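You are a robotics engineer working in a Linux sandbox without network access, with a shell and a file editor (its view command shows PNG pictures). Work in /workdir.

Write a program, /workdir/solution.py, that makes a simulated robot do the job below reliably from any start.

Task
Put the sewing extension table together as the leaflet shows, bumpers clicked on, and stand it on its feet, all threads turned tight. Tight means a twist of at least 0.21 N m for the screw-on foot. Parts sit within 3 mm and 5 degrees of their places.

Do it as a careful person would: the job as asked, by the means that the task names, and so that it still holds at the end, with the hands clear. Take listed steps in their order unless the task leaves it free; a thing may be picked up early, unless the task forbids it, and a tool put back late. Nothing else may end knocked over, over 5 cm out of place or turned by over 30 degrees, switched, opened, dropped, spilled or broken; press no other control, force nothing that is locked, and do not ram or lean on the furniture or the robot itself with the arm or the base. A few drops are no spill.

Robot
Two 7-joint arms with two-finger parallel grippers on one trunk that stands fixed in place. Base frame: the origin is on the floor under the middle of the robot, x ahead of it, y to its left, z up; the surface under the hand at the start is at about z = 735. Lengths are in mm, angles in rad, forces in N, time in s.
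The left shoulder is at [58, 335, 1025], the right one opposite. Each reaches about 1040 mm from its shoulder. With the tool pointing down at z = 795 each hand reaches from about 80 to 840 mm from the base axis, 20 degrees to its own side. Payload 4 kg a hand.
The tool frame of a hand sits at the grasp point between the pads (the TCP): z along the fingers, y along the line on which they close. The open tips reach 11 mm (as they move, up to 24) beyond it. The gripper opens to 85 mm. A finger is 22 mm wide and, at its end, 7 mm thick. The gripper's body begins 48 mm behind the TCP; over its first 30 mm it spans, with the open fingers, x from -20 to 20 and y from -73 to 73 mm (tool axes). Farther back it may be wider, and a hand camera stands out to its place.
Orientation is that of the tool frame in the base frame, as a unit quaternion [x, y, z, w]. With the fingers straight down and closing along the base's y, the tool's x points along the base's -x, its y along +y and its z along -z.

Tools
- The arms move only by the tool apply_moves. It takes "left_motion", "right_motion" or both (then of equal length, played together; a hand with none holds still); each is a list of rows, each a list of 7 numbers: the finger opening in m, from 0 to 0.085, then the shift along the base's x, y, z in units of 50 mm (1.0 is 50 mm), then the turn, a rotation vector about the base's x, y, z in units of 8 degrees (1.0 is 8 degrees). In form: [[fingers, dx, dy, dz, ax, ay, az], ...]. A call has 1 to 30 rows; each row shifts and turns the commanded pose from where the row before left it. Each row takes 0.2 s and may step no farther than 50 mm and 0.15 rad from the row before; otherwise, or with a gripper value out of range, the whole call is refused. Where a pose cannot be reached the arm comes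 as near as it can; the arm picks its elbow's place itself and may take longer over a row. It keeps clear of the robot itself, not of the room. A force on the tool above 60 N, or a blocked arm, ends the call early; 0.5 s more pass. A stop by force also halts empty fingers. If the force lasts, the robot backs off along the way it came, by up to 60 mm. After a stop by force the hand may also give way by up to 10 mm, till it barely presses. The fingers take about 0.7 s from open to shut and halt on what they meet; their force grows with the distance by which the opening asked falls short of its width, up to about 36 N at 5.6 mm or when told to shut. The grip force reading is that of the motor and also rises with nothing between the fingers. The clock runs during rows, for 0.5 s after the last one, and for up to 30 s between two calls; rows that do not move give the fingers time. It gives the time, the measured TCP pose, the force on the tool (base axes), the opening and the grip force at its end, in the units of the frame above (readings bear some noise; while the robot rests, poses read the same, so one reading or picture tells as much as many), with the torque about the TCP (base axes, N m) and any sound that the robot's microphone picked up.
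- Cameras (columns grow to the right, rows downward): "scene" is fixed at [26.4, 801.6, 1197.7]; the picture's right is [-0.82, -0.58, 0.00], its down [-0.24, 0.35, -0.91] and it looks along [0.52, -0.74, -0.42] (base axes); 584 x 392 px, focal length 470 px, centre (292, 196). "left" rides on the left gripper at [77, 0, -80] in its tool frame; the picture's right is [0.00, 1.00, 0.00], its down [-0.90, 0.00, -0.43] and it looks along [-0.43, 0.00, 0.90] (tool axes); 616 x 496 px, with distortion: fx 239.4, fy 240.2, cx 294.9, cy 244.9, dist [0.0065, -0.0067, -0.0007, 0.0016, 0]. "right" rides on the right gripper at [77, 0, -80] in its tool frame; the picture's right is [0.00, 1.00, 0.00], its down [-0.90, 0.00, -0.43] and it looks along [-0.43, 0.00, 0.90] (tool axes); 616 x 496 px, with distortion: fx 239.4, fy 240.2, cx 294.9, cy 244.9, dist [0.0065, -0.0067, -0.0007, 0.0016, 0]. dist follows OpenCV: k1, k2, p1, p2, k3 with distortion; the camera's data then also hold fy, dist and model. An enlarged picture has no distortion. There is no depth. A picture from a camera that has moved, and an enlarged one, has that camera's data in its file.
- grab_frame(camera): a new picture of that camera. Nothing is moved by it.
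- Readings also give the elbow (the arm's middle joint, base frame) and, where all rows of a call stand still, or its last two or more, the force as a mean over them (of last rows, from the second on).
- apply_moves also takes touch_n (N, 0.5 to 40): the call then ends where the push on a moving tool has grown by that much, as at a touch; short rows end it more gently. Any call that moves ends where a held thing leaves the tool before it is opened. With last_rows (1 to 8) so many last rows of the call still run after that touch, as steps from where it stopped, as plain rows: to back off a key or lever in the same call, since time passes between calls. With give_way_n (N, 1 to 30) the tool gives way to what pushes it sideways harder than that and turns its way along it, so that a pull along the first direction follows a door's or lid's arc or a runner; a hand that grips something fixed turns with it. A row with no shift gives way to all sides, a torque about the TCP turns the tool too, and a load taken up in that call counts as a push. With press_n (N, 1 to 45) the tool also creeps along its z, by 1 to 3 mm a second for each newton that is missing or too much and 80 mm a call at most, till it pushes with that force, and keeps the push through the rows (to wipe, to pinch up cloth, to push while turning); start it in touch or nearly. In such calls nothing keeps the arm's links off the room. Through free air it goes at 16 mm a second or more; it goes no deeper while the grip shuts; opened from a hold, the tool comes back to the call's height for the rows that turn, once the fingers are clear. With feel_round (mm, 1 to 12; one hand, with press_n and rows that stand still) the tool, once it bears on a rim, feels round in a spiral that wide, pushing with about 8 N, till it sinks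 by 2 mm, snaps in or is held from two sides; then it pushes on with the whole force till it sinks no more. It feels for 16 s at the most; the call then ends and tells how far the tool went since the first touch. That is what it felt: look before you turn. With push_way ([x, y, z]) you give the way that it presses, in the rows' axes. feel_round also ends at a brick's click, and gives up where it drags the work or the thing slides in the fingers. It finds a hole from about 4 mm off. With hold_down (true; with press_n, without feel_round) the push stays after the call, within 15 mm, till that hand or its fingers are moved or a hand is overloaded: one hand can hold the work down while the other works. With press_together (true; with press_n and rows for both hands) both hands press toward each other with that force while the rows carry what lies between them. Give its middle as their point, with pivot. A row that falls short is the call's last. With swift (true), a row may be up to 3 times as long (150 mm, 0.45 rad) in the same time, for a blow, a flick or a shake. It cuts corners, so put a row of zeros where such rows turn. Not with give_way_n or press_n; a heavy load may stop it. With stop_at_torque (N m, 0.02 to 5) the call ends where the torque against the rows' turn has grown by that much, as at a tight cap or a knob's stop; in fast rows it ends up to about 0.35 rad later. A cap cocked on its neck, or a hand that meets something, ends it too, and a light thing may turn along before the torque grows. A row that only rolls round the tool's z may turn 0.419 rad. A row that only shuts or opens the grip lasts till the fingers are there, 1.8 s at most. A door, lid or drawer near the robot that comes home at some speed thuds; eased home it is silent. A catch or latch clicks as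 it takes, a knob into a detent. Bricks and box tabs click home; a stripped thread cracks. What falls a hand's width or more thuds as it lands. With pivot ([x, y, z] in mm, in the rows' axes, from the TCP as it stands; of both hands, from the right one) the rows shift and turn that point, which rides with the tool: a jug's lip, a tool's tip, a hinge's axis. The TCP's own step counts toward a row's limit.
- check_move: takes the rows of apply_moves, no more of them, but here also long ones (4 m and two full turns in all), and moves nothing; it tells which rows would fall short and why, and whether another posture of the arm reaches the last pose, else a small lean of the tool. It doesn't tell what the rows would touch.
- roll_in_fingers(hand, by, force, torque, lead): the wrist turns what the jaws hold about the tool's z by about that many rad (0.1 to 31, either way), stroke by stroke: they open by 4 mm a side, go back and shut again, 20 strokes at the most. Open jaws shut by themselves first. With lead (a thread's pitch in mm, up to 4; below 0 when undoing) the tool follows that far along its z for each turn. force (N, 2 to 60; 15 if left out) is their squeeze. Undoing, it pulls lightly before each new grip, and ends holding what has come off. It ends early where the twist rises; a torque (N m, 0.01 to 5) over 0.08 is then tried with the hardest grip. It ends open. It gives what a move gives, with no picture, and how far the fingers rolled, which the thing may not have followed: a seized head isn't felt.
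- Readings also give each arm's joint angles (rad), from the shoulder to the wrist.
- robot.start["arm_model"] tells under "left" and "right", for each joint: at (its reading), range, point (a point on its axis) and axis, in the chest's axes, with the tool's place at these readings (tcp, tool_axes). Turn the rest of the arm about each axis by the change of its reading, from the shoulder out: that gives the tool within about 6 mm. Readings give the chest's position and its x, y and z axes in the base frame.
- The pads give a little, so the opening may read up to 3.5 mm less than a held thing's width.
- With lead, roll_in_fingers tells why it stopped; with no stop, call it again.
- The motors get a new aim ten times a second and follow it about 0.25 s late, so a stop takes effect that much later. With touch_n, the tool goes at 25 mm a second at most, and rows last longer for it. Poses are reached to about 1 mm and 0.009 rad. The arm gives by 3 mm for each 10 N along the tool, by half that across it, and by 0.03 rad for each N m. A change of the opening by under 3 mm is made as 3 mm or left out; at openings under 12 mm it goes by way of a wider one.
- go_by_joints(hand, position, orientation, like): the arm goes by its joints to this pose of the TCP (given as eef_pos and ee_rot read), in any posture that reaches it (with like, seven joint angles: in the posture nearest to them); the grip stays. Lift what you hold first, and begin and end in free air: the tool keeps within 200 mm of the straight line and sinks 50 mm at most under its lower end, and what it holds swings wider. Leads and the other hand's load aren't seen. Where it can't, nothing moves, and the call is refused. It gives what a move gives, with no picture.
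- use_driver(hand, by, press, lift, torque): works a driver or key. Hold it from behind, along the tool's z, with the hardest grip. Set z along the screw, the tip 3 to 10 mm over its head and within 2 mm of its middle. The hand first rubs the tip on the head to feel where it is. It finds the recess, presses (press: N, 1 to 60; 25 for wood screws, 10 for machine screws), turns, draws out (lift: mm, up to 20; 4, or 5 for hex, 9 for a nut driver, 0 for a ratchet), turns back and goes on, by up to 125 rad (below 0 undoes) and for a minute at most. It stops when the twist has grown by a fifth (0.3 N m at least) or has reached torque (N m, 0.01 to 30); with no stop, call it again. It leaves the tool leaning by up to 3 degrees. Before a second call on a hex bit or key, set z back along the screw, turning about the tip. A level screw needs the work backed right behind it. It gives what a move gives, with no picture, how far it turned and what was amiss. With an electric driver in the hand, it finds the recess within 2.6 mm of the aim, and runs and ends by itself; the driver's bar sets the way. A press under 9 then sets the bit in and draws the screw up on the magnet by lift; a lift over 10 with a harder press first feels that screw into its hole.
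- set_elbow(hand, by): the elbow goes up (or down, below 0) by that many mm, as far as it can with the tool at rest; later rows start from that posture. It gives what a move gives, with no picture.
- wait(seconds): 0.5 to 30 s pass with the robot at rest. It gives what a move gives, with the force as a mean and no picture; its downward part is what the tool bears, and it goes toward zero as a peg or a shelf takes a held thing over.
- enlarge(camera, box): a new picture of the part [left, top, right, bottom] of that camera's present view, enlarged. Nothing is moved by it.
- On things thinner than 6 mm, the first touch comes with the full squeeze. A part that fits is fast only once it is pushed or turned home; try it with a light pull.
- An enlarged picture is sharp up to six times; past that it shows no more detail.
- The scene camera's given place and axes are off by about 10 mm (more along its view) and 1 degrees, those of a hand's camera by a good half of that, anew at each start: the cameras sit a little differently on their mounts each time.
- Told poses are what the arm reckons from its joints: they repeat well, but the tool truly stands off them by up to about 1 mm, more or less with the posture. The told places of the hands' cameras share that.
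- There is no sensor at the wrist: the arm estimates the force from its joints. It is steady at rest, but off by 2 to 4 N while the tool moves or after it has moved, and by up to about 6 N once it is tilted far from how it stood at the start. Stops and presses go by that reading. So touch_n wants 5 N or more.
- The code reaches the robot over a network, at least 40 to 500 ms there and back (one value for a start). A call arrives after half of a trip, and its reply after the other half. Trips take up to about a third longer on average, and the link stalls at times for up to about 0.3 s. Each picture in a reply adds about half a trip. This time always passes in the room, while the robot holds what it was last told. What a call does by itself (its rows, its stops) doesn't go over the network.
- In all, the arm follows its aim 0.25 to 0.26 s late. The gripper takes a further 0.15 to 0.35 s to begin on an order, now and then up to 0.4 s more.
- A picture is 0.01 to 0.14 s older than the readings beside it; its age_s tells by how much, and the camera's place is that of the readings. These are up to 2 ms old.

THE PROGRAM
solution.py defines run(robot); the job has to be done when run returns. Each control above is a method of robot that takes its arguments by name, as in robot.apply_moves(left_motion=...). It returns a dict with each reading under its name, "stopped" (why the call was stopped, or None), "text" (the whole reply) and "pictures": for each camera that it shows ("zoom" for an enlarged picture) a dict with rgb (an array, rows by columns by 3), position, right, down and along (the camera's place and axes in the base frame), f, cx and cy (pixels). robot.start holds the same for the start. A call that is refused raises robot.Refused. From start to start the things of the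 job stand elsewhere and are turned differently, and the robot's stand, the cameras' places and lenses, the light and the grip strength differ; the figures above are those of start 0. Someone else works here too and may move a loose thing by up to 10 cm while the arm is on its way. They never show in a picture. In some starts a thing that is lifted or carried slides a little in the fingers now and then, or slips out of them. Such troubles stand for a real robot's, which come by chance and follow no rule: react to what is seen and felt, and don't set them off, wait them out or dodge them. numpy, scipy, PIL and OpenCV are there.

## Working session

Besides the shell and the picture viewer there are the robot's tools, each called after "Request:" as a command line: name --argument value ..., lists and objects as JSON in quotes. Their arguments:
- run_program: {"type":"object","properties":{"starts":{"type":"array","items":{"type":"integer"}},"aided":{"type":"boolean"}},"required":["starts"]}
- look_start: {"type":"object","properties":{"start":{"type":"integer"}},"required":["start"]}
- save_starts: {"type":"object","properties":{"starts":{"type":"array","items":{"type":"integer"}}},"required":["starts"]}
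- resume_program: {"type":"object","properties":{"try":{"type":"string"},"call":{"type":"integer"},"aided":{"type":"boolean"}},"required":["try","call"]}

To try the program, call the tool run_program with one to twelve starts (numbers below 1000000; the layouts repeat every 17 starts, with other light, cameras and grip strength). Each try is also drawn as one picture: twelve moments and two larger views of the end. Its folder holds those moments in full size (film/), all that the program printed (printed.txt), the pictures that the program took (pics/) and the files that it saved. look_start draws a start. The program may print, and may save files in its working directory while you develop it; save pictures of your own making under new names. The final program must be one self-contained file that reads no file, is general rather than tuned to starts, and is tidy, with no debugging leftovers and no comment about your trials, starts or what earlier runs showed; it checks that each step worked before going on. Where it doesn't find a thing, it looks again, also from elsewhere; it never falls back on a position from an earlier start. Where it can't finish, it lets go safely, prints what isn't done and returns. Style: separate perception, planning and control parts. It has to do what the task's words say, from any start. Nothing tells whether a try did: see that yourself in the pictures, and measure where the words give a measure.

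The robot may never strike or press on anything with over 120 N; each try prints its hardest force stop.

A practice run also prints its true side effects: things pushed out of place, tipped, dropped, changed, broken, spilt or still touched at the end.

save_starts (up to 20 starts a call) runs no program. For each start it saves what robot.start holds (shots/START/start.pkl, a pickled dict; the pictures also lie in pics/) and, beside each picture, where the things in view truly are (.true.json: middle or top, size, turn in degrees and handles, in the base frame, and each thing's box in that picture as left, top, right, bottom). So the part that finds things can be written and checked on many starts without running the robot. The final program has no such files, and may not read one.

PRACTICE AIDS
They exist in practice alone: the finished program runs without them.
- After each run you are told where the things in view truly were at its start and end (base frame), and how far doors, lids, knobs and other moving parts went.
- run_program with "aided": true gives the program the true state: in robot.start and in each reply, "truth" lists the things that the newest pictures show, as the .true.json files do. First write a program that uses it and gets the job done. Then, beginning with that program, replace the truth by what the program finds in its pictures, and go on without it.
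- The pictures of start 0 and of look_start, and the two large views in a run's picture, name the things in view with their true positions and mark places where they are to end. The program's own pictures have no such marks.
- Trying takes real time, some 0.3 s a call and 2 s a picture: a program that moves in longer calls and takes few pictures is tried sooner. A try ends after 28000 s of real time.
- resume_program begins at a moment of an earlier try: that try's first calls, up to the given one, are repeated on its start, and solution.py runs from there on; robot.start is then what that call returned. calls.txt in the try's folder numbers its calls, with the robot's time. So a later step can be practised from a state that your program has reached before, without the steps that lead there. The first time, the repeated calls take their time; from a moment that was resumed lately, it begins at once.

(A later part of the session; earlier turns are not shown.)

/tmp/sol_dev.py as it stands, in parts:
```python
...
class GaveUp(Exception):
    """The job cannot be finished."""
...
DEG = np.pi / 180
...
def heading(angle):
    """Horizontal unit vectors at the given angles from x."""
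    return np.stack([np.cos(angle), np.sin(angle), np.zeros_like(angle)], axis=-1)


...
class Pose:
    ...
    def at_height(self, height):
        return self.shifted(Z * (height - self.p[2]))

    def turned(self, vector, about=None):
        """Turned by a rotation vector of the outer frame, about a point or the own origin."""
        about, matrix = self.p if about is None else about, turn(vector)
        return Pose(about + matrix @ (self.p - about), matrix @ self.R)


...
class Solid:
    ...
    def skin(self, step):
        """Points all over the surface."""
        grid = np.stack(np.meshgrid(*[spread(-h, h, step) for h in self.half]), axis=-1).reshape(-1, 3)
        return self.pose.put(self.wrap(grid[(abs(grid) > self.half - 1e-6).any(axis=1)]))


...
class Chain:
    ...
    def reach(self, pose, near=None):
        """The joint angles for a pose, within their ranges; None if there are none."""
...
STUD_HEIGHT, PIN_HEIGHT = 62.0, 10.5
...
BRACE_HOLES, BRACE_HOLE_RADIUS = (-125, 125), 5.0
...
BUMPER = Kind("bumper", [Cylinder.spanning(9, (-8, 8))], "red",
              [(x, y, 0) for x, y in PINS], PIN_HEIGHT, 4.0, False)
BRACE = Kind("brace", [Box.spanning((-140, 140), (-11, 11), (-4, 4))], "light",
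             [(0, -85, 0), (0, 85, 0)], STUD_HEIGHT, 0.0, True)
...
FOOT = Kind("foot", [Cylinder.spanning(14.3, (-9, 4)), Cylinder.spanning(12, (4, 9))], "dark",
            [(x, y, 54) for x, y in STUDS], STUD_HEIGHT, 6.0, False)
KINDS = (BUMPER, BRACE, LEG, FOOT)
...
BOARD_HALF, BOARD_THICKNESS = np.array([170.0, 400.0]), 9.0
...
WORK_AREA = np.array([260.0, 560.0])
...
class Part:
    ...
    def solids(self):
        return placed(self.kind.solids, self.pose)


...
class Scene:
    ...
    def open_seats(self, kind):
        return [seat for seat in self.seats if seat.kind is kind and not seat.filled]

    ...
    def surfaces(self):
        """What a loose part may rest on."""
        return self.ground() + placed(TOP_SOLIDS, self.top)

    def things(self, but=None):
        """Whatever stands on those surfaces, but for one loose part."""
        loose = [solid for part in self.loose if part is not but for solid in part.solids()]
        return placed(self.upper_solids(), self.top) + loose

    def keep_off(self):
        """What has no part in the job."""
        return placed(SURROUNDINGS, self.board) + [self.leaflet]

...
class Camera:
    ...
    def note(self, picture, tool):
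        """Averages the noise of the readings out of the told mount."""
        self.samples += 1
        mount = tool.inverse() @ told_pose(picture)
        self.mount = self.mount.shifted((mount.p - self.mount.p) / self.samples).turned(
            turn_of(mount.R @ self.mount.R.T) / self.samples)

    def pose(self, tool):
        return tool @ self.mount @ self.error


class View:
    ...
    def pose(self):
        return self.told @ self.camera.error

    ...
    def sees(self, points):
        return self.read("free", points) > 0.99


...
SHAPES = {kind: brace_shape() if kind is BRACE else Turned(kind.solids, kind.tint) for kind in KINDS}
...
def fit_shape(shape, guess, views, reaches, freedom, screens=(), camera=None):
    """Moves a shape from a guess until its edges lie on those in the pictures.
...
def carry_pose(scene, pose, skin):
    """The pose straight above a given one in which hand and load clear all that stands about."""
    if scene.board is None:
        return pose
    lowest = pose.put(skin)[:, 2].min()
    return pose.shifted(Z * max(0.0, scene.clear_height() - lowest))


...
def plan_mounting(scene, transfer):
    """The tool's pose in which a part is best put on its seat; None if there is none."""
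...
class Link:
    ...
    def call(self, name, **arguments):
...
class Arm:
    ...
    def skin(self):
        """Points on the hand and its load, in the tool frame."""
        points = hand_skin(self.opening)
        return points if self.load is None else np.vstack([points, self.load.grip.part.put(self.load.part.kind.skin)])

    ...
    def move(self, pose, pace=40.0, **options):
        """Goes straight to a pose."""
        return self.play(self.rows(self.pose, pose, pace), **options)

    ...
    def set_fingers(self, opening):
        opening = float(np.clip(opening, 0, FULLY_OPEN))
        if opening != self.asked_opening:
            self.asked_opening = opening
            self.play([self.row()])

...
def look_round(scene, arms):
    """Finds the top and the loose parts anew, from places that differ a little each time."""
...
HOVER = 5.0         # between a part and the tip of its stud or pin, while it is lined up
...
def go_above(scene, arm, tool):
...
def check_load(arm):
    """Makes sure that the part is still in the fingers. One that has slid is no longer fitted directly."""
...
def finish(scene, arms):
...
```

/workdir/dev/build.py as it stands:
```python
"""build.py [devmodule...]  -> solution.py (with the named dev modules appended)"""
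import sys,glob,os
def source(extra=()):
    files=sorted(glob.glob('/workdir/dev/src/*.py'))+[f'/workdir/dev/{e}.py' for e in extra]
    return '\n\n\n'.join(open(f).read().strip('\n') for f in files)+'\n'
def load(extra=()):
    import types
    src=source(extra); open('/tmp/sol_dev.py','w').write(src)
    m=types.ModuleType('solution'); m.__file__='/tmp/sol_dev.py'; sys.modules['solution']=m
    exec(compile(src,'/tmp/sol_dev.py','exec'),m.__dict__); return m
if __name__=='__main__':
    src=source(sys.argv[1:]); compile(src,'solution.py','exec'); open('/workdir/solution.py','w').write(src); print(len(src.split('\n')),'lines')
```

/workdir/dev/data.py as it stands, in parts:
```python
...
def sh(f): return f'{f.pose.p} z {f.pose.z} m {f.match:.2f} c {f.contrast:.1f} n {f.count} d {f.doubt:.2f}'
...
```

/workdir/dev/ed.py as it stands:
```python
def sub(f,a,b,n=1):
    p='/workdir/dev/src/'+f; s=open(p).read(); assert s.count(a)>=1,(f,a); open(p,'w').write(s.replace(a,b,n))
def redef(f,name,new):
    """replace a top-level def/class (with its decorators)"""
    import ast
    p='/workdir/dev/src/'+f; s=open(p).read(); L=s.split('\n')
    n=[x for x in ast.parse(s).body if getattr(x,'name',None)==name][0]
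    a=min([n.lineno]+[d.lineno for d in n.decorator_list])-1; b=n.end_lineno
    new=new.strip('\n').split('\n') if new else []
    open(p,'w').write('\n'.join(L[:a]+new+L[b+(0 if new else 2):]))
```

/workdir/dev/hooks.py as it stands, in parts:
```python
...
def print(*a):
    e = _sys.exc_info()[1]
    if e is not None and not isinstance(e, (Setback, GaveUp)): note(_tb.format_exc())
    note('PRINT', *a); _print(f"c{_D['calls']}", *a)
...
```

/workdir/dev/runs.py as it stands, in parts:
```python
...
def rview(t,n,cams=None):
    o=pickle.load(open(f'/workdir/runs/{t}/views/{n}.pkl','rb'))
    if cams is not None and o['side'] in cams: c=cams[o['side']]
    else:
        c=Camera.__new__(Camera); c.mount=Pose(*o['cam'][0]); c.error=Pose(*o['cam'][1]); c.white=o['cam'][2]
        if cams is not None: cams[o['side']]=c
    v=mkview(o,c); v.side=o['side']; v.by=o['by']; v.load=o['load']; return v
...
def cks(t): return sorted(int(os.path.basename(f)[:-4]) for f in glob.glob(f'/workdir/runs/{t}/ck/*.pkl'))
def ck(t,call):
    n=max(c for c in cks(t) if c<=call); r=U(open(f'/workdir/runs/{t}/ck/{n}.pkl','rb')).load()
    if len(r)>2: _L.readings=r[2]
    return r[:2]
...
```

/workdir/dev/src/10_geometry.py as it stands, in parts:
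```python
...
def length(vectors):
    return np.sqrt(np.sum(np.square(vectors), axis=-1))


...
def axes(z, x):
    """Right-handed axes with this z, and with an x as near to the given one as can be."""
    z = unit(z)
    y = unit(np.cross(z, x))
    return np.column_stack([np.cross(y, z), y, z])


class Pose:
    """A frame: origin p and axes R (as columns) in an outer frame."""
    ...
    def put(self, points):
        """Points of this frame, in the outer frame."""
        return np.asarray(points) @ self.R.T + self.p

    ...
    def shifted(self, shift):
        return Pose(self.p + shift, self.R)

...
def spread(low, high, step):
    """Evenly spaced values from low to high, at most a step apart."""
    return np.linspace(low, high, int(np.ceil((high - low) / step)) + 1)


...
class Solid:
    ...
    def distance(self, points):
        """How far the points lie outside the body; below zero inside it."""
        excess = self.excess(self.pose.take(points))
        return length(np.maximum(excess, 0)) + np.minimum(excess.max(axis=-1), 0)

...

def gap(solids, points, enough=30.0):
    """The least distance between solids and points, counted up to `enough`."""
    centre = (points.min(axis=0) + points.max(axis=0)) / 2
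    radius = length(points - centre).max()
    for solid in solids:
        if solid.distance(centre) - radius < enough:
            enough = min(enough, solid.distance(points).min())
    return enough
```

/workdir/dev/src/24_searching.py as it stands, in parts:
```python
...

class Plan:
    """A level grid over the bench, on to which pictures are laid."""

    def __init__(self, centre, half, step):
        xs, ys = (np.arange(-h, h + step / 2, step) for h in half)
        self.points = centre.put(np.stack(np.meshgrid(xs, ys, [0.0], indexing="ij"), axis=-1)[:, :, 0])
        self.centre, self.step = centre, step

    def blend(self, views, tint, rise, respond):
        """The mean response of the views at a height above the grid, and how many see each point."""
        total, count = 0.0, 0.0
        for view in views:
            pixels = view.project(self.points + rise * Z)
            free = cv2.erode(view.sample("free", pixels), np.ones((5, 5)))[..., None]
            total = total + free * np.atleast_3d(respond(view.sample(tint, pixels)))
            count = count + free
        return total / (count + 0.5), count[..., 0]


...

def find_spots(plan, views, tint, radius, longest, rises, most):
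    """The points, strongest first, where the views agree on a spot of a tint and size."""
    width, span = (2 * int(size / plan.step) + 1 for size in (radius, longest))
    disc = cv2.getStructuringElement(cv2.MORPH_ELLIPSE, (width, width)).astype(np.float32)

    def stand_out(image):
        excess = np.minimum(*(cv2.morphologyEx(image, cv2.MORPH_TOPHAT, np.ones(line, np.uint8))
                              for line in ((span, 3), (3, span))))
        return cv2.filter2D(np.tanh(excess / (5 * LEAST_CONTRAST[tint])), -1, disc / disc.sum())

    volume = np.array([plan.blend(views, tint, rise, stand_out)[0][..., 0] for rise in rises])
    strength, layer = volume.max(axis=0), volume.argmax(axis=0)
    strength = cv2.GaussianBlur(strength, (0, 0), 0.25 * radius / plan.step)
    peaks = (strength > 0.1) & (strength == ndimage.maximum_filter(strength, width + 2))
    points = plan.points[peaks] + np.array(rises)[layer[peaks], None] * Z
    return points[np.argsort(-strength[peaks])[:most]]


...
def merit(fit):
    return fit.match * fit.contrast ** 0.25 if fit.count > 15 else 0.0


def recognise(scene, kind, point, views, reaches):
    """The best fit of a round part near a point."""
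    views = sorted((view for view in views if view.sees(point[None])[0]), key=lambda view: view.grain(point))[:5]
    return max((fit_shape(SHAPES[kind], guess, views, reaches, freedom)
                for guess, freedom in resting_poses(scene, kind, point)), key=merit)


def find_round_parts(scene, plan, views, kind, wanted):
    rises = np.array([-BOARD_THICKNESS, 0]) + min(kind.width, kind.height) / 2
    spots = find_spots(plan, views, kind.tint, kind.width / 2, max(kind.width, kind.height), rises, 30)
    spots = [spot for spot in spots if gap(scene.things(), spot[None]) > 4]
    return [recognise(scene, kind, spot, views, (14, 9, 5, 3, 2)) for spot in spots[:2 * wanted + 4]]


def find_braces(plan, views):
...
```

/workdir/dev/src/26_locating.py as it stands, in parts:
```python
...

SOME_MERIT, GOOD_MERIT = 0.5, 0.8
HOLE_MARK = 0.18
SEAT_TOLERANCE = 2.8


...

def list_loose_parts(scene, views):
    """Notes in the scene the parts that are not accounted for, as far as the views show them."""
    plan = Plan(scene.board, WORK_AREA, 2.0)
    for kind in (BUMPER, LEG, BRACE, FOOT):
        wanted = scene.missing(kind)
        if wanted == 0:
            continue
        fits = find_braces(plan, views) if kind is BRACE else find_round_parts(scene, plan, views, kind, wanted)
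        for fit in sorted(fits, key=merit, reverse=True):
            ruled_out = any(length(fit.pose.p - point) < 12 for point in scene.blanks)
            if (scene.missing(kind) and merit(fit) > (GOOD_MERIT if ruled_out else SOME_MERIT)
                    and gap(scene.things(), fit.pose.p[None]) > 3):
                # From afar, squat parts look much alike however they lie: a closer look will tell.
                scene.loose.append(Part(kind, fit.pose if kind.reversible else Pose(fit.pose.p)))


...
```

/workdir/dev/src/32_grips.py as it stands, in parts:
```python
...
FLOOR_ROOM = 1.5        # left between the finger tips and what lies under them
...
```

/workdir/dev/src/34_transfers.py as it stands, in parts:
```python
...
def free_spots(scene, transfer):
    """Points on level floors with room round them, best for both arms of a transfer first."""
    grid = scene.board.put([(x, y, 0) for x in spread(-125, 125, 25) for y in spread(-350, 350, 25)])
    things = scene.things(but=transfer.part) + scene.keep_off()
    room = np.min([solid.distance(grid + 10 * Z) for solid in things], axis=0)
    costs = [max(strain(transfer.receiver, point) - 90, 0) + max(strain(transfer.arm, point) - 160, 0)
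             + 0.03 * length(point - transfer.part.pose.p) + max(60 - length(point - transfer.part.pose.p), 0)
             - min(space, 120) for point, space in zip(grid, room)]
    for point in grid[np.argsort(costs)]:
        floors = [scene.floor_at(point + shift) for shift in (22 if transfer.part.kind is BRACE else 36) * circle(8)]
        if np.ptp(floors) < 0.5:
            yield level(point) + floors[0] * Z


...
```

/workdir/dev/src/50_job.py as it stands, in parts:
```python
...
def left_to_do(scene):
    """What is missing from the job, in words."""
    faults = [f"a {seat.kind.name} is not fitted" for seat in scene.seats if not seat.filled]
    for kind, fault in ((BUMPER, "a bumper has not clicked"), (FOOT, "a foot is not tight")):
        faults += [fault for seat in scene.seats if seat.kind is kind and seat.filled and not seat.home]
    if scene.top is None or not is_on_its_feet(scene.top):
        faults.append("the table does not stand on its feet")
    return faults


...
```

```bash
cd /workdir; cp -r dev/src dev/src_027; cat > /tmp/ed1.py <<'EOF'
import sys; sys.path.insert(0,'/workdir/dev')
from ed import *
f='24_searching.py'
sub(f,'def find_spots(plan, views, tint, radius, longest, rises, most):','def find_spots(plan, views, tint, radius, longest, rises):')
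sub(f,'return points[np.argsort(-strength[peaks])[:most]]','return points[np.argsort(-strength[peaks])]')
redef(f,'find_round_parts','''
def find_round_parts(scene, plan, views, kind, wanted):
    rises = np.array([-BOARD_THICKNESS, 0]) + min(kind.width, kind.height) / 2
    spots = find_spots(plan, views, kind.tint, kind.width / 2, max(kind.width, kind.height), rises)
    spots = spots[clearance(scene.things() + [scene.leaflet], spots) > 4]
    return [recognise(scene, kind, spot, views, (14, 9, 5, 3, 2)) for spot in spots[:2 * wanted + 4]]
''')
redef(f,'find_braces','''
def hole_sites(scene, plan, views):
    """Where a brace that lies flat or propped may have a hole: at dark spots, and all along the bare studs."""
    spots = find_spots(plan, views, "dark", BRACE_HOLE_RADIUS, 10, spread(-1, STUD_HEIGHT + 20, 4.7))
    studs = [seat.pose.put((x, 0, z)) for seat in scene.open_seats(BRACE) for x in BRACE_HOLES
             for z in spread(BRACE.height / 2, STUD_HEIGHT + BRACE.height / 2, 9)]
    return np.vstack([spots[clearance([scene.leaflet], spots) > 0][:100], scene.top.put(studs)])


def find_braces(scene, plan, views):
    """Fits a brace to each pair of sites that lie as far apart as its holes."""
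    fits = []
    for a, b in itertools.combinations(hole_sites(scene, plan, views), 2):
        if abs(length(b - a) - np.ptp(BRACE_HOLES)) < 4:
            guess = Pose((a + b) / 2, axes(np.cross(b - a, np.cross(Z, b - a)), b - a)).shifted(-BRACE.height / 2 * Z)
            near = [view for view in views if view.sees(guess.p[None])[0]]
            if fit_shape(SHAPES[BRACE], guess, near, (3,), (3, 3, 2, 0.01, 0.02, 0.02)).match > 0.25:
                fits.append(fit_shape(SHAPES[BRACE], guess, views, (4, 3, 2, 2), (5, 5, 5, 0.3, 0.1, 0.1)))
    return fits
''')
sub('10_geometry.py','def gap(solids, points, enough=30.0):','''def clearance(solids, points):
    """How far each point lies from the nearest of the solids."""
    return np.min([solid.distance(points) for solid in solids], axis=0)


def gap(solids, points, enough=30.0):''')
sub('26_locating.py','''        fits = find_braces(plan, views) if kind is BRACE else find_round_parts(scene, plan, views, kind, wanted)
''','''        fits = find_braces(scene, plan, views) if kind is BRACE else find_round_parts(scene, plan, views, kind, wanted)
''')
sub('34_transfers.py','''    things = scene.things(but=transfer.part) + scene.keep_off()
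    room = np.min([solid.distance(grid + 10 * Z) for solid in things], axis=0)
''','''    room = clearance(scene.things(but=transfer.part) + scene.keep_off(), grid + 10 * Z)
''')
EOF
python3 /tmp/ed1.py; grep -n "np.min(\[" dev/src/*.py
cat > /tmp/e1.py <<'EOF'
import sys; sys.path.insert(0,'/workdir/dev')
from runs import *
t='028_start208'
scene,arms=ck(t,247)
cams={a.side:a.camera for a in arms}
views=[rview(t,n,cams) for n in range(12)]
plan=Plan(scene.board,WORK_AREA,2.0)
scene.loose=[]
t0=time.time(); fits=find_braces(scene,plan,views); print('all',time.time()-t0,len(fits))
for f in sorted(fits,key=merit,reverse=True)[:12]: print(round(merit(f),2),sh(f),f.pose.x, gap(scene.things(),f.pose.p[None]))
EOF
python3 /tmp/e1.py
```

```text
dev/src/10_geometry.py:180:    return np.min([solid.distance(points) for solid in solids], axis=0)
dev/src/32_grips.py:101:    clear = np.min([floor.distance(frame.put(tips + corners)).min(axis=1) for floor in floors], axis=0) >= FLOOR_ROOM
all 4.295557737350464 9
1.39 [574.3   92.18 755.36] z [ 0.18 -0.    0.98] m 0.84 c 7.7 n 901 d 0.27 [ 0.02  1.   -0.  ] -1.7043909390559975
1.23 [415.73  85.96 783.98] z [ 0.   -0.22  0.98] m 0.74 c 7.7 n 769 d 0.25 [-0.03  0.98  0.22] 30.0
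0.38 [406.51  96.   780.46] z [-0.17 -0.01  0.99] m 0.34 c 1.5 n 354 d 0.41 [-0.02 -1.   -0.01] 30.0
0.36 [406.06  95.94 778.59] z [-0.1  0.   1. ] m 0.33 c 1.5 n 339 d 0.42 [-0.02 -1.   -0.  ] 30.0
0.35 [405.34  96.49 777.68] z [ 0.09 -0.03  1.  ] m 0.32 c 1.4 n 330 d 0.42 [-0.02 -1.   -0.03] 30.0
0.33 [405.47  96.38 780.11] z [-0.01 -0.05  1.  ] m 0.31 c 1.2 n 322 d 0.43 [-0.02 -1.   -0.05] 30.0
0.26 [406.2   96.13 788.39] z [-0.17 -0.07  0.98] m 0.28 c 0.8 n 291 d 0.40 [-0.02 -1.   -0.07] 30.0
0.26 [404.06  95.47 776.38] z [ 0.06 -0.09  0.99] m 0.27 c 0.9 n 281 d 0.47 [-0.03 -1.   -0.09] 30.0
0.24 [405.31  97.36 788.57] z [-0.04  0.    1.  ] m 0.29 c 0.5 n 294 d 0.42 [-0.02 -1.    0.  ] 30.0
```

```bash
cd /workdir; cat > /tmp/ed2.py <<'EOF'
import sys; sys.path.insert(0,'/workdir/dev')
from ed import *
sub('32_grips.py','clear = np.min([floor.distance(frame.put(tips + corners)).min(axis=1) for floor in floors], axis=0) >= FLOOR_ROOM','clear = clearance(floors, frame.put(tips + corners)).min(axis=1) >= FLOOR_ROOM')
sub('42_looking.py','''    list_loose_parts(scene, views)
    for seat in scene.seats:
''','''    list_loose_parts(scene, views)
    seats = scene.top.put([seat.pose.p for seat in scene.seats])
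    scene.loose = [part for part in scene.loose if length(seats - part.pose.p).min() > SEAT_TOLERANCE]
    for seat in scene.seats:
''')
sub('50_job.py','''    faults = [f"a {seat.kind.name} is not fitted" for seat in scene.seats if not seat.filled]
    for kind, fault in ((BUMPER, "a bumper has not clicked"), (FOOT, "a foot is not tight")):
        faults += [fault for seat in scene.seats if seat.kind is kind and seat.filled and not seat.home]
''','''    faults = []
    for kind in KINDS:
        seats = [seat for seat in scene.seats if seat.kind is kind]
        counts = {"fitted": sum(not seat.filled for seat in seats),
                  "driven home": sum(seat.filled and not seat.home for seat in seats) if kind.drive else 0}
        faults += [f"{kind.name} not {state} ({count} of {len(seats)})" for state, count in counts.items() if count]
''')
EOF
python3 /tmp/ed2.py; sed -n 14,24p dev/src/26_locating.py >/dev/null
cat > /tmp/reg.py <<'EOF'
import sys; sys.path.insert(0,'/workdir/dev')
from runs import *
import re
ts=sys.argv[1:]
for t in ts:
    try:
        c=cks(t)[0]; scene,arms=ck(t,c)
    except Exception as e: print(t,'no ck',type(e).__name__); continue
    old=list(scene.loose); cams={a.side:a.camera for a in arms}
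    views=[rview(t,n,cams) for n in range(12)]
    scene.loose=[]; t0=time.time(); S.note=lambda *a:None
    list_loose_parts(scene,views)
    d=[min([length(p.pose.p-q.pose.p) for q in scene.loose if q.kind is p.kind],default=999) for p in old]
    plan=Plan(scene.board,WORK_AREA,2.0); scene.loose=[]
    fits=sorted(find_braces(scene,plan,views),key=merit,reverse=True); bs=[p for p in old if p.kind is BRACE]
    good=[max([merit(f) for f in fits if length(f.pose.p-p.pose.p)<5],default=0) for p in bs]
    bad=max([merit(f) for f in fits if min([length(f.pose.p-p.pose.p) for p in bs],default=99)>15],default=0)
    print(t,len(old),'worst',round(max(d),1),'brace merits',np.round(good,2),'best false',round(bad,2),round(time.time()-t0),'s',flush=True)
EOF
L=$(ls runs | grep -E "^(020|021|022|023)_"); echo $L | wc -w; (python3 /tmp/reg.py $(echo $L | cut -d' ' -f1-14) > /tmp/r1.txt 2>&1 &) ; python3 /tmp/reg.py $(echo $L | cut -d' ' -f15-) > /tmp/r2.txt 2>&1; sleep 20; cat /tmp/r1.txt /tmp/r2.txt
```

```text
23
020_start123 12 worst 0.1 brace merits [2.01 1.99] best false 1.01 18 s
020_start34 12 worst 0.2 brace merits [2.3  2.06] best false 1.17 23 s
020_start35 12 worst 0.8 brace merits [2.01 1.54] best false 0.64 25 s
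020_start39 12 worst 0.4 brace merits [2.22 1.94] best false 0.94 28 s
021_start41 12 worst 0.1 brace merits [2.27 2.27] best false 0.39 21 s
021_start42 12 worst 0.2 brace merits [2.38 2.33] best false 0.74 34 s
021_start43 12 worst 1.0 brace merits [2.18 1.9 ] best false 0.74 20 s
021_start46 12 worst 0.9 brace merits [2.2  2.05] best false 0.84 18 s
021_start47 12 worst 0.1 brace merits [2.09 2.06] best false 0.49 24 s
023_start53 12 worst 0.1 brace merits [2.23 1.94] best false 0.84 18 s
023_start54 12 worst 0.8 brace merits [2.45 1.21] best false 1.04 25 s
023_start56 12 worst 0.2 brace merits [2.26 2.26] best false 0.76 22 s
023_start57 12 worst 0.1 brace merits [1.96 1.41] best false 0.48 20 s
023_start61 12 worst 0.2 brace merits [2.32 2.32] best false 1.04 26 s
023_start62 12 worst 0.2 brace merits [2.27 2.15] best false 0.93 19 s
023_start65 12 worst 0.1 brace merits [2.32 2.18] best false 1.09 18 s
023_start69 12 worst 0.1 brace merits [2.27 2.22] best false 0.78 31 s
023_start80 12 worst 0.2 brace merits [2.34 1.95] best false 0.71 19 s
```

```bash
sleep 100; cat /tmp/r1.txt | tail -6; cd /workdir; cat > /tmp/e2.py <<'EOF'
import sys; sys.path.insert(0,'/workdir/dev')
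from runs import *
for t in sys.argv[1:]:
    scene,arms=ck(t,cks(t)[0]); old=[p for p in scene.loose if p.kind is BRACE]; cams={a.side:a.camera for a in arms}
    views=[rview(t,n,cams) for n in range(12)]
    plan=Plan(scene.board,WORK_AREA,2.0); scene.loose=[]
    print(t,[(p.pose.p,p.pose.x) for p in old],'top',scene.top.p,scene.top.x)
    for f in sorted(find_braces(scene,plan,views),key=merit,reverse=True)[:9]: print(round(merit(f),2),sh(f),f.pose.x,round(gap(scene.surfaces(),f.pose.put(BRACE.skin)),1))
EOF
python3 /tmp/e2.py 023_start54 020_start34 023_start65
```

```text
021_start47 12 worst 0.1 brace merits [2.09 2.06] best false 0.49 24 s
021_start49 12 worst 0.1 brace merits [2.12 1.34] best false 0.76 34 s
021_start50 12 worst 1.0 brace merits [2.39 1.99] best false 0.73 20 s
021_start52 12 worst 0.1 brace merits [2.24 2.18] best false 0.63 28 s
022_start50 no ck IndexError
023_start51 12 worst 0.1 brace merits [2.1  1.87] best false 0.73 22 s
023_start54 [(array([381.88, 311.41, 749.38]), array([0.99, 0.13, 0.  ])), (array([ 583.57, -308.99,  746.43]), array([ 0.07, -1.  , -0.06]))] top [435.6   93.05 749.73] [ 0.02 -1.    0.  ]
2.45 [381.88 311.41 749.38] z [-0.  0.  1.] m 0.99 c 36.9 n 645 d 0.31 [0.99 0.13 0.  ] 0.7
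1.21 [ 583.55 -309.    746.44] z [-0.02 -0.06  1.  ] m 0.79 c 5.6 n 683 d 0.46 [ 0.07 -1.   -0.06] -1.5
1.04 [391.14 285.96 778.05] z [0.2  0.12 0.97] m 0.59 c 9.5 n 414 d 0.42 [-0.91 -0.33  0.23] -3.4
0.49 [644.46  93.46 769.81] z [ 0.21 -0.19  0.96] m 0.45 c 1.4 n 473 d 0.46 [ 0.28 -0.93 -0.25] -5.2
0.44 [520.25  95.   774.13] z [ 0.11 -0.01  0.99] m 0.39 c 1.7 n 390 d 0.46 [ 0.02 -1.   -0.01] 17.7
0.44 [349.48  91.08 766.59] z [0.31 0.   0.95] m 0.37 c 1.9 n 384 d 0.45 [ 0.02 -1.   -0.  ] 9.3
0.43 [350.49  91.45 802.72] z [-0.09  0.01  1.  ] m 0.37 c 1.8 n 366 d 0.41 [ 0.02 -1.    0.01] 30.0
0.43 [519.91  94.02 775.27] z [0.12 0.   0.99] m 0.38 c 1.7 n 383 d 0.45 [ 0.02 -1.    0.  ] 19.9
0.43 [351.    92.28 770.49] z [-0.16 -0.01  0.99] m 0.37 c 1.9 n 374 d 0.50 [ 0.02 -1.   -0.01] 13.8
020_start34 [(array([ 531.02, -155.66,  746.81]), array([1.  , 0.02, 0.  ])), (array([711.55, 238.67, 744.45]), array([ 0.1 , -0.99, -0.02]))] top [530.71  49.44 748.98] [-0. -1.  0.]
2.3 [ 531.02 -155.66  746.81] z [-0.  0.  1.] m 1.00 c 28.0 n 679 d 0.29 [1.   0.02 0.  ] -0.9
2.06 [711.55 238.67 744.45] z [ 0.22 -0.    0.97] m 0.98 c 19.4 n 845 d 0.36 [ 0.1  -0.99 -0.02] -0.5
1.17 [698.32 239.27 757.13] z [0.24 0.08 0.97] m 0.69 c 8.2 n 584 d 0.48 [-0.01 -1.    0.08] -1.4
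0.76 [615.32  48.75 788.55] z [ 0.13 -0.    0.99] m 0.50 c 5.4 n 519 d 0.44 [ 0. -1. -0.] 30.0
0.72 [613.89  49.3  792.57] z [-0.   -0.01  1.  ] m 0.48 c 4.9 n 501 d 0.46 [ 0.   -1.   -0.01] 30.0
0.67 [616.42  48.97 785.53] z [ 0.18 -0.03  0.98] m 0.46 c 4.4 n 484 d 0.45 [ 0.01 -1.   -0.03] 26.5
0.61 [614.01  48.51 792.27] z [0.09 0.03 1.  ] m 0.44 c 3.8 n 457 d 0.45 [-0.01 -1.    0.03] 30.0
0.58 [616.34  49.35 785.56] z [0.15 0.04 0.99] m 0.43 c 3.4 n 450 d 0.47 [-0.02 -1.    0.04] 24.8
0.57 [ 755.16 -126.98  782.42] z [ 0.1  -0.26  0.96] m 0.48 c 2.0 n 328 d 0.80 [ 0.29 -0.92 -0.28] 5.1
023_start65 [(array([430.52, 338.83, 747.68]), array([-1.  ,  0.02, -0.  ])), (array([ 480.27, -106.04,  746.85]), array([ 1.  ,  0.02, -0.  ]))] top [480.07  99.55 749.32] [-0. -1.  0.]
2.32 [430.51 338.83 747.68] z [-0.   -0.02  1.  ] m 0.99 c 30.1 n 728 d 0.27 [-1.    0.02 -0.  ] -0.7
2.18 [ 480.28 -106.04  746.85] z [-0.    0.04  1.  ] m 0.99 c 23.8 n 884 d 0.24 [ 1.    0.02 -0.  ] -1.5
1.09 [433.24 320.29 765.66] z [0.15 0.04 0.99] m 0.62 c 9.4 n 391 d 0.43 [-0.98 -0.14  0.15] -3.5
1.01 [434.6  316.43 769.43] z [0.17 0.06 0.98] m 0.59 c 8.8 n 368 d 0.47 [-0.97 -0.17  0.18] -4.1
0.98 [436.   311.71 774.02] z [0.2  0.08 0.98] m 0.58 c 8.3 n 362 d 0.48 [-0.96 -0.2   0.21] -4.1
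0.64 [570.2   98.65 797.64] z [-0.17 -0.    0.98] m 0.45 c 4.2 n 452 d 0.44 [ 0. -1. -0.] 30.0
0.64 [570.35  99.22 798.18] z [-0.22 -0.    0.97] m 0.45 c 4.1 n 449 d 0.42 [ 0. -1. -0.] 30.0
0.4 [568.5  100.23 809.82] z [-0.24  0.02  0.97] m 0.35 c 1.6 n 350 d 0.44 [-0.   -1.    0.02] 30.0
0.39 [396.21  98.86 777.6 ] z [-0.15  0.01  0.99] m 0.33 c 1.9 n 342 d 0.51 [ 0.   -1.    0.01] 21.6
```

```bash
cd /workdir; cat > /tmp/ed3.py <<'EOF'
import sys; sys.path.insert(0,'/workdir/dev')
from ed import *
sub('26_locating.py','SOME_MERIT, GOOD_MERIT = 0.5, 0.8\n','')
sub('24_searching.py','class Plan:','SOME_MERIT, GOOD_MERIT = 0.5, 0.8\n\n\nclass Plan:')
sub('24_searching.py','''    """Fits a brace to each pair of sites that lie as far apart as its holes."""''','''    """Fits a brace to each pair of sites that lie as far apart as its holes. A propped one has to show well."""''')
sub('24_searching.py','''(5, 5, 5, 0.3, 0.1, 0.1)))
    return fits''','''(5, 5, 5, 0.3, 0.1, 0.1)))
    return [fit for fit in fits if merit(fit) > GOOD_MERIT or fit.pose.p[2] < scene.top.p[2] + BRACE.height]''')
sub('26_locating.py','''        for fit in sorted(fits, key=merit, reverse=True):
''','''        core = np.arange(-115, 116, 5)[:, None] * X if kind is BRACE else np.zeros((1, 3))
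        for fit in sorted(fits, key=merit, reverse=True):
''')
sub('26_locating.py','gap(scene.things(), fit.pose.p[None]) > 3):','gap(scene.things(), fit.pose.put(core)) > 2):')
EOF
python3 /tmp/ed3.py
cat > dev/drops.py <<'EOF'
# ---- practice only: drops parts on purpose, ends before the screwing
import zlib as _zlib
from scipy.spatial.transform import Slerp as _Slerp
_DR = dict(rng=None, left={'bumper': 1, 'brace': 2, 'leg': 2, 'foot': 2}, seats=set(), since=0)
MOST_SETBACKS = 40
_mount = mount
def _drop(scene, arm):
    tr = arm.load; kind = tr.part.kind
    if _DR['rng'] is None: _DR['rng'] = np.random.default_rng(_zlib.crc32(scene.top.p.tobytes()))
    rng = _DR['rng']; key = id(tr.seat)
    if _DR['left'][kind.name] == 0 or key in _DR['seats']: return
    tool = plan_mounting(scene, tr)
    if tool is None: return
    _DR['seats'].add(key); _DR['left'][kind.name] -= 1
    end = carry_pose(scene, tool, arm.skin()); now = arm.pose; mode = rng.choice(['near', 'hover', 'transit'], p=[.3, .3, .4])
    if mode == 'transit':
        u = rng.uniform(0.3, 0.95)
        R = _Slerp([0, 1], Rotation.from_matrix([now.R, end.R]))(u).as_matrix()
        pose = Pose(now.p + u * (end.p - now.p), R)
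        if arm.chain.reach(pose) is None: pose = Pose(pose.p, end.R)
    else:
        pose = end.shifted(heading(rng.uniform(0, 7)) * (rng.uniform(3, 25) if mode == 'near' else rng.uniform(1, 5))).turned(Z * rng.normal(0, 2 if mode == 'near' else .5) * DEG)
    go_above(scene, arm, pose)
    if mode == 'hover': arm.move(pose.at_height(tool.p[2] + tr.seat.approach + HOVER))
    note('DROP', kind.name, mode, arm.pose @ tr.grip.part, 'seat', scene.top.put(tr.seat.pose.p))
    arm.set_fingers(tr.grip.width + 6); arm.link.call('wait', seconds=1.0); arm.set_fingers(0)
    note('  sounds', arm.link.sounds[-3:], arm.opening)
    check_load(arm)
def mount(scene, arm):
    _drop(scene, arm)
    _mount(scene, arm); _DR['since'] = 0
_back_off = back_off
def back_off(scene, arms):
    _DR['since'] += 1
    if _DR['since'] > 6: raise GaveUp('stuck')
    _back_off(scene, arms)
def screw_home(scene, arms, seat): raise GaveUp('ALL MOUNTED')
EOF
python3 /tmp/e1.py; python3 dev/build.py hooks drops; cat > dev/resume.json <<'EOF'
{"try":"028_start208","call":247,"do":"/workdir/dev/do_go.py"}
EOF
cat > dev/do_go.py <<'EOF'
_DR['left']={'bumper':0,'brace':0,'leg':4,'foot':4}
look_round(scene, arms)
try: finish(scene, arms)
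except GaveUp as e: print('Ended:', e)
EOF
tail -3 runs/028_start208/calls.txt | cut -c1-150
```

```text
all 4.528947830200195 2
1.39 [574.3   92.18 755.36] z [ 0.18 -0.    0.98] m 0.84 c 7.7 n 901 d 0.27 [ 0.02  1.   -0.  ] -1.7043909390559975
1.23 [415.73  85.96 783.98] z [ 0.   -0.22  0.98] m 0.74 c 7.7 n 769 d 0.25 [-0.03  0.98  0.22] 30.0
2920 lines
245 488.8 s go_by_joints
246 489.0 s grab_frame
247 493.6 s go_by_joints
```

Request:
resume_program --try "028_start208" --call 247

```text
start 208: the program ran to its end; ended at 1820 s after 740 calls; force stops 0; side effects: none; picture: runs/029_start208/film.png
truly, at the start (base frame, mm): extension table top middle [490.0, 94.0, 778.0], turned -91.0 degrees; table brace middle [494.0, 299.0, 748.0], turned -2.0 degrees; table brace middle [486.0, -111.0, 748.0], turned 0.0 degrees; table leg middle [545.0, 463.0, 767.0], turned -78.0 degrees; table leg middle [346.0, -24.0, 767.0], turned 142.0 degrees; table leg middle [492.0, 445.0, 767.0], turned -37.0 degrees; table leg middle [502.0, -184.0, 767.0], turned 139.0 degrees; red bumper middle [349.0, 158.0, 752.0], turned -144.0 degrees; red bumper middle [630.0, 7.0, 752.0], turned -172.0 degrees; screw-on foot middle [434.0, 541.0, 744.0], turned 73.0 degrees; screw-on foot middle [338.0, -167.0, 753.0], turned -115.0 degrees; screw-on foot middle [378.0, 431.0, 753.0], turned -134.0 degrees; screw-on foot middle [375.0, -255.0, 753.0], turned 101.0 degrees; assembly board middle [490.0, 94.0, 739.0], turned -91.0 degrees; leaflet middle [816.0, 168.0, 868.0], turned -84.0 degrees
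truly, at the end (base frame, mm): extension table top middle [487.0, 99.0, 778.0], turned -91.0 degrees; table brace middle [572.0, 97.0, 754.0], turned 89.0 degrees; table brace middle [402.0, 101.0, 754.0], turned -92.0 degrees; table leg middle [576.0, 222.0, 781.0], turned -96.0 degrees; table leg middle [399.0, -24.0, 781.0], turned 98.0 degrees; table leg middle [405.0, 226.0, 781.0], turned 114.0 degrees; table leg middle [569.0, -28.0, 781.0], turned 147.0 degrees; red bumper middle [458.0, 62.0, 758.0], turned 126.0 degrees; red bumper middle [514.0, 60.0, 758.0], turned 158.0 degrees; screw-on foot middle [399.0, -24.0, 818.0], turned 118.0 degrees; screw-on foot middle [575.0, 222.0, 818.0], turned -158.0 degrees; screw-on foot middle [405.0, 226.0, 818.0], turned -86.0 degrees; screw-on foot middle [569.0, -28.0, 818.0], turned -178.0 degrees; assembly board middle [490.0, 94.0, 739.0], turned -91.0 degrees; leaflet middle [816.0, 168.0, 868.0], turned -84.0 degrees
c340 Trying again: the leg slipped out of the fingers.
c414 Trying again: the leg slipped out of the fingers.
c480 Trying again: the leg slid in the fingers.
c586 Trying again: the leg slipped out of the fingers.
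c654 Trying again: the foot slid in the fingers.
c755 Trying again: the foot slipped out of the fingers.
c830 Trying again: the right hand was stopped on its way: stopped (right hand): the held thing left the tool; the commanded pose is now the measured one.
c908 Trying again: the foot slipped out of the fingers.
c987 Ended: ALL MOUNTED
```

```bash
cd /workdir
grep -E "DROP|PRINT|list_loose|plan_next|examine|CHECKPOINT|taken" runs/029_start208/log.txt | cut -c1-230 | head -90
```

```text
  477  533.4 c274 v12 list_loose_parts leg[544. 464. 767.] leg[ 502. -185.  767.] leg[492. 446. 767.] leg[346. -24. 767.] brace[416.  86. 784.] foot[434. 541. 744.] foot[377. 432. 753.] foot[ 374. -255.  753.] foot[ 337. -168.  75
  477  533.4 c274 v12 CHECKPOINT xx.o........
  481  533.4 c274 v12 plan_next right brace P[415.65  86.24 784.09] z[ 0.01 -0.21  0.98] yaw 92.00 shift [  0. -85.   4.] tool P[415.93  81.65 804.99] z[-0.01  0.21 -0.98] yaw 92.00 slack 8.0
  495  556.9 c281 v15 examine P[416.45  84.35 784.64] z[-0.04 -0.22  0.97] yaw 91.62 moved [ 0.8  -1.89  0.55]
  507  568.3 c285 v16 taken [ 0.04 -0.94  1.01] 22.10
  511  570.1 c287 v17 CHECKPOINT xx.o........
  526  581.9 c291 v17 CHECKPOINT xx.o........
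  526  581.9 c291 v17 plan_next left brace P[440.51 144.61 752.94] z[0. 0. 1.] yaw 58.89 direct [  0. -85.   4.] tool P[425.01 118.92 774.44] z[ 0.  0. -1.] yaw -121.11 slack 8.0
  536  596.2 c300 v20 examine P[439.99 146.97 752.55] z[-0.  0.  1.] yaw 59.28 moved [-0.52  2.36 -0.39]
  542  604.0 c304 v21 taken [-0.2   0.21 -0.15] 22.10
  545  605.6 c306 v22 CHECKPOINT xx.o........
  571  625.0 c324 v29 CHECKPOINT xxoo........
  572  625.0 c324 v29 plan_next left leg P[544.17 463.96 766.23] z[-0.   -0.01  1.  ] yaw -0.00 direct [-125.   85.   31.] tool P[544.17 463.96 786.13] z[ 0.  0. -1.] yaw 15.00 slack 8.0
  578  632.3 c330 v32 examine P[544.18 463.81 766.44] z[0. 0. 1.] yaw -0.00 moved [ 0.02 -0.15  0.21]
  583  639.8 c334 v33 taken [-0.38  0.33 -0.33] 22.10
  587  641.6 c336 v34 CHECKPOINT xxoo........
  589  644.1 c337 v34 DROP leg transit P[557.51 364.11 871.43] z[-0. -0.  1.] yaw -27.77 seat [576.76 219.45 779.89]
  591  648.4 c340 v34 PRINT Trying again: the leg slipped out of the fingers.
  632  696.6 c371 v46 list_loose_parts leg[ 502. -186.  767.] leg[545. 465. 767.] leg[492. 446. 767.] leg[346. -24. 767.] foot[434. 541. 744.] foot[ 337. -168.  753.] foot[377. 432. 753.] foot[ 375. -255.  753.]
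  632  696.6 c371 v46 CHECKPOINT xxoo........
  632  696.6 c371 v46 plan_next left leg P[544.61 465.34 766.66] z[ 0.   -0.01  1.  ] yaw 0.00 direct [-125.   85.   31.] tool P[544.61 465.34 786.56] z[ 0.  0. -1.] yaw -150.00 slack 8.0
  641  709.4 c378 v49 examine P[544.38 464.96 766.26] z[-0.   -0.01  1.  ] yaw -0.00 moved [-0.23 -0.38 -0.4 ]
  648  718.3 c382 v50 taken [ 0.13 -0.71 -0.37] 22.10
  651  720.2 c384 v51 CHECKPOINT xxoo........
  674  736.0 c398 v57 CHECKPOINT xxoo.o......
  674  736.0 c398 v57 plan_next left leg P[491.69 445.88 766.39] z[-0.   -0.01  1.  ] yaw -0.00 direct [-125.  -85.   31.] tool P[491.69 445.88 786.29] z[ 0.  0. -1.] yaw -120.00 slack 8.0
  681  743.3 c404 v60 examine P[491.79 445.58 766.07] z[-0. -0.  1.] yaw -0.00 moved [ 0.1  -0.3  -0.33]
  687  751.6 c408 v61 taken [ 0.09 -1.    0.78] 21.60
  691  753.6 c410 v62 CHECKPOINT xxoo.o......
  694  756.6 c411 v62 DROP leg transit P[438.46 307.14 871.02] z[ 0. -0.  1.] yaw -101.61 seat [406.61 222.4  779.51]
  697  760.9 c414 v62 PRINT Trying again: the leg slipped out of the fingers.
  738  810.0 c445 v74 list_loose_parts leg[ 502. -185.  767.] leg[395. 315. 755.] leg[346. -24. 767.] foot[434. 541. 744.] foot[ 374. -255.  753.] foot[377. 432. 753.] foot[ 337. -168.  753.]
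  738  810.0 c445 v74 CHECKPOINT xxoo.o......
  740  810.0 c445 v74 plan_next left leg P[395.44 315.22 754.74] z[-1.    0.06 -0.  ] yaw 155.87 shift [-125.  -85.   31.] tool P[406.49 314.59 771.35] z[-0.61  0.03 -0.79] yaw -3.25 slack 8.0
  752  828.9 c452 v77 examine P[395.22 314.82 754.09] z[ 1.   -0.05  0.  ] yaw 177.76 moved [-0.23 -0.4  -0.65]
  762  840.5 c456 v78 taken [-0.49  0.1  -0.18] 20.50
  765  842.4 c458 v79 CHECKPOINT xxoo.o......
  787  861.3 c462 v79 CHECKPOINT xxoo.o......
  787  861.3 c462 v79 plan_next left leg P[494.38 343.6  766.07] z[0. 0. 1.] yaw 58.89 direct [125. -85.  31.] tool P[494.38 343.6  785.97] z[ 0.  0. -1.] yaw -150.00 slack 8.0
  793  868.3 c468 v82 examine P[493.59 343.57 765.96] z[-0. -0.  1.] yaw -0.00 moved [-0.79 -0.03 -0.11]
  798  875.9 c472 v83 taken [-0.31 -0.22  0.42] 21.60
  801  877.7 c474 v84 CHECKPOINT xxoo.o......
  805  881.6 c476 v84 DROP leg hover P[404.45 -26.73 838.28] z[0. 0. 1.] yaw 150.09 seat [402.25 -28.25 779.41]
  814  885.7 c480 v85 PRINT Trying again: the leg slid in the fingers.
  822  890.2 c483 v85 CHECKPOINT xxoo.o......
  871  942.8 c514 v97 list_loose_parts leg[ 502. -186.  767.] leg[519. 394. 767.] leg[346. -25. 767.] foot[434. 541. 744.] foot[ 337. -168.  753.] foot[377. 432. 753.] foot[ 374. -255.  753.]
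  871  942.8 c514 v97 CHECKPOINT xxoo.o......
  871  942.8 c514 v97 plan_next left leg P[519.37 393.72 767.12] z[ 0. -0.  1.] yaw 0.00 direct [-125.  -85.   31.] tool P[519.37 393.72 787.02] z[ 0.  0. -1.] yaw -120.00 slack 8.0
  880  955.3 c520 v100 examine P[519.25 393.58 766.24] z[-0. -0.  1.] yaw -0.00 moved [-0.12 -0.14 -0.88]
  886  962.9 c524 v101 taken [-0.5  -0.28  0.52] 20.50
  889  964.8 c526 v102 CHECKPOINT xxoo.o......
  917  983.0 c542 v109 CHECKPOINT xxoooo......
  917  983.0 c542 v109 plan_next left leg P[346.05 -24.57 766.4 ] z[ 0. -0.  1.] yaw 0.00 direct [125. -85.  31.] tool P[346.05 -24.57 786.3 ] z[ 0.  0. -1.] yaw -165.00 slack 8.0
  922  989.9 c548 v112 examine P[346.24 -23.08 765.92] z[-0.01 -0.    1.  ] yaw -0.00 moved [ 0.19  1.48 -0.49]
  928  997.4 c552 v113 taken [-1.16  0.25 -0.47] 21.60
  931  999.2 c554 v114 CHECKPOINT xxoooo......
  954 1014.3 c566 v119 CHECKPOINT xxooooo.....
  954 1014.3 c566 v119 plan_next right leg P[ 501.79 -185.52  767.06] z[-0.   -0.01  1.  ] yaw -0.00 direct [125.  85.  31.] tool P[ 501.79 -185.52  786.96] z[ 0.  0. -1.] yaw 120.00 slack 8.0
  963 1027.7 c575 v122 examine P[ 502.18 -185.83  766.62] z[-0.  0.  1.] yaw 0.00 moved [ 0.39 -0.31 -0.45]
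  969 1035.1 c579 v123 taken [-0.48  0.82  0.75] 20.50
  973 1037.0 c581 v124 CHECKPOINT xxooooo.....
  977 1040.3 c583 v124 DROP leg hover P[571.94 -31.54 840.15] z[0. 0. 1.] yaw 135.33 seat [570.8  -30.63 780.07]
  981 1044.6 c586 v124 PRINT Trying again: the leg slipped out of the fingers.
 1020 1094.1 c618 v136 list_loose_parts foot[434. 541. 744.] foot[ 337. -168.  753.] foot[377. 432. 753.] foot[ 374. -255.  753.]
 1020 1094.1 c618 v136 CHECKPOINT xxoooooo....
 1021 1094.1 c618 v136 plan_next left foot P[433.74 541.19 743.8 ] z[0. 0. 1.] yaw 0.00 direct [125. -85.  63.] tool P[433.74 541.19 760.47] z[ 0.  0. -1.] yaw -105.00 slack 8.0
 1030 1106.7 c625 v139 examine P[433.57 541.07 743.56] z[ 0.  0. -1.] yaw -0.00 moved [-0.17 -0.11 -0.24]
 1046 1125.6 c629 v140 taken [-0.63  1.32 -0.2 ] 28.80
 1048 1127.5 c631 v141 CHECKPOINT xxoooooo....
 1078 1150.3 c636 v141 CHECKPOINT xxoooooo....
 1078 1150.3 c636 v141 plan_next left foot P[377.19 432.28 752.71] z[0. 0. 1.] yaw 0.00 direct [-125.  -85.   63.] tool P[377.19 432.28 769.38] z[ 0.  0. -1.] yaw 75.00 slack 8.0
 1084 1158.2 c642 v144 examine P[377.5  432.06 752.22] z[ 0. -0.  1.] yaw 0.00 moved [ 0.31 -0.22 -0.49]
 1093 1167.6 c646 v145 taken [-1.01  0.41  0.24] 28.30
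 1097 1169.5 c648 v146 CHECKPOINT xxoooooo....
 1106 1177.2 c650 v146 DROP foot hover P[410.22 222.01 824.6 ] z[-0.  0.  1.] yaw 150.09 seat [406.94 221.95 811.66]
 1111 1181.2 c654 v147 PRINT Trying again: the foot slid in the fingers.
 1120 1186.0 c657 v147 CHECKPOINT xxoooooo....
 1172 1253.8 c689 v159 list_loose_parts foot[ 374. -255.  753.] foot[443. 419. 753.] foot[ 337. -168.  753.] foot[ 487. -132.  758.]
 1172 1253.8 c689 v159 CHECKPOINT xxoooooo....
 1173 1253.8 c689 v159 plan_next left foot P[442.78 419.15 753.48] z[0. 0. 1.] yaw 0.00 direct [-125.  -85.   63.] tool P[442.78 419.15 770.15] z[ 0.  0. -1.] yaw -120.00 slack 8.0
 1181 1266.5 c695 v162 examine P[442.82 418.65 752.72] z[ 0. -0.  1.] yaw 0.00 moved [ 0.05 -0.51 -0.77]
 1188 1275.6 c699 v163 taken [ 0.24 -0.22 -0.27] 28.80
 1191 1278.3 c701 v164 CHECKPOINT xxoooooo....
 1244 1316.0 c719 v171 CHECKPOINT xxooooooo...
 1245 1316.0 c719 v171 plan_next right foot P[ 487.28 -132.49  758.04] z[0. 0. 1.] yaw 0.00 direct [125.  85.  63.] tool P[ 487.28 -132.49  774.71] z[ 0.  0. -1.] yaw 120.00 slack 8.0
 1252 1328.8 c727 v174 examine P[ 487.27 -133.88  757.33] z[-0.02 -1.    0.  ] yaw 89.36 moved [-0.01 -1.4  -0.72]
 1260 1341.6 c731 v175 taken [0.21 0.18 0.31] 28.30
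 1263 1344.2 c733 v176 CHECKPOINT xxooooooo...
 1286 1364.4 c737 v176 CHECKPOINT xxooooooo...
 1286 1364.4 c737 v176 plan_next left foot P[ 337.48 -167.83  752.29] z[0. 0. 1.] yaw 0.00 direct [-125.   85.   63.] tool P[ 337.48 -167.83  768.96] z[ 0.  0. -1.] yaw 165.00 slack 8.0
```

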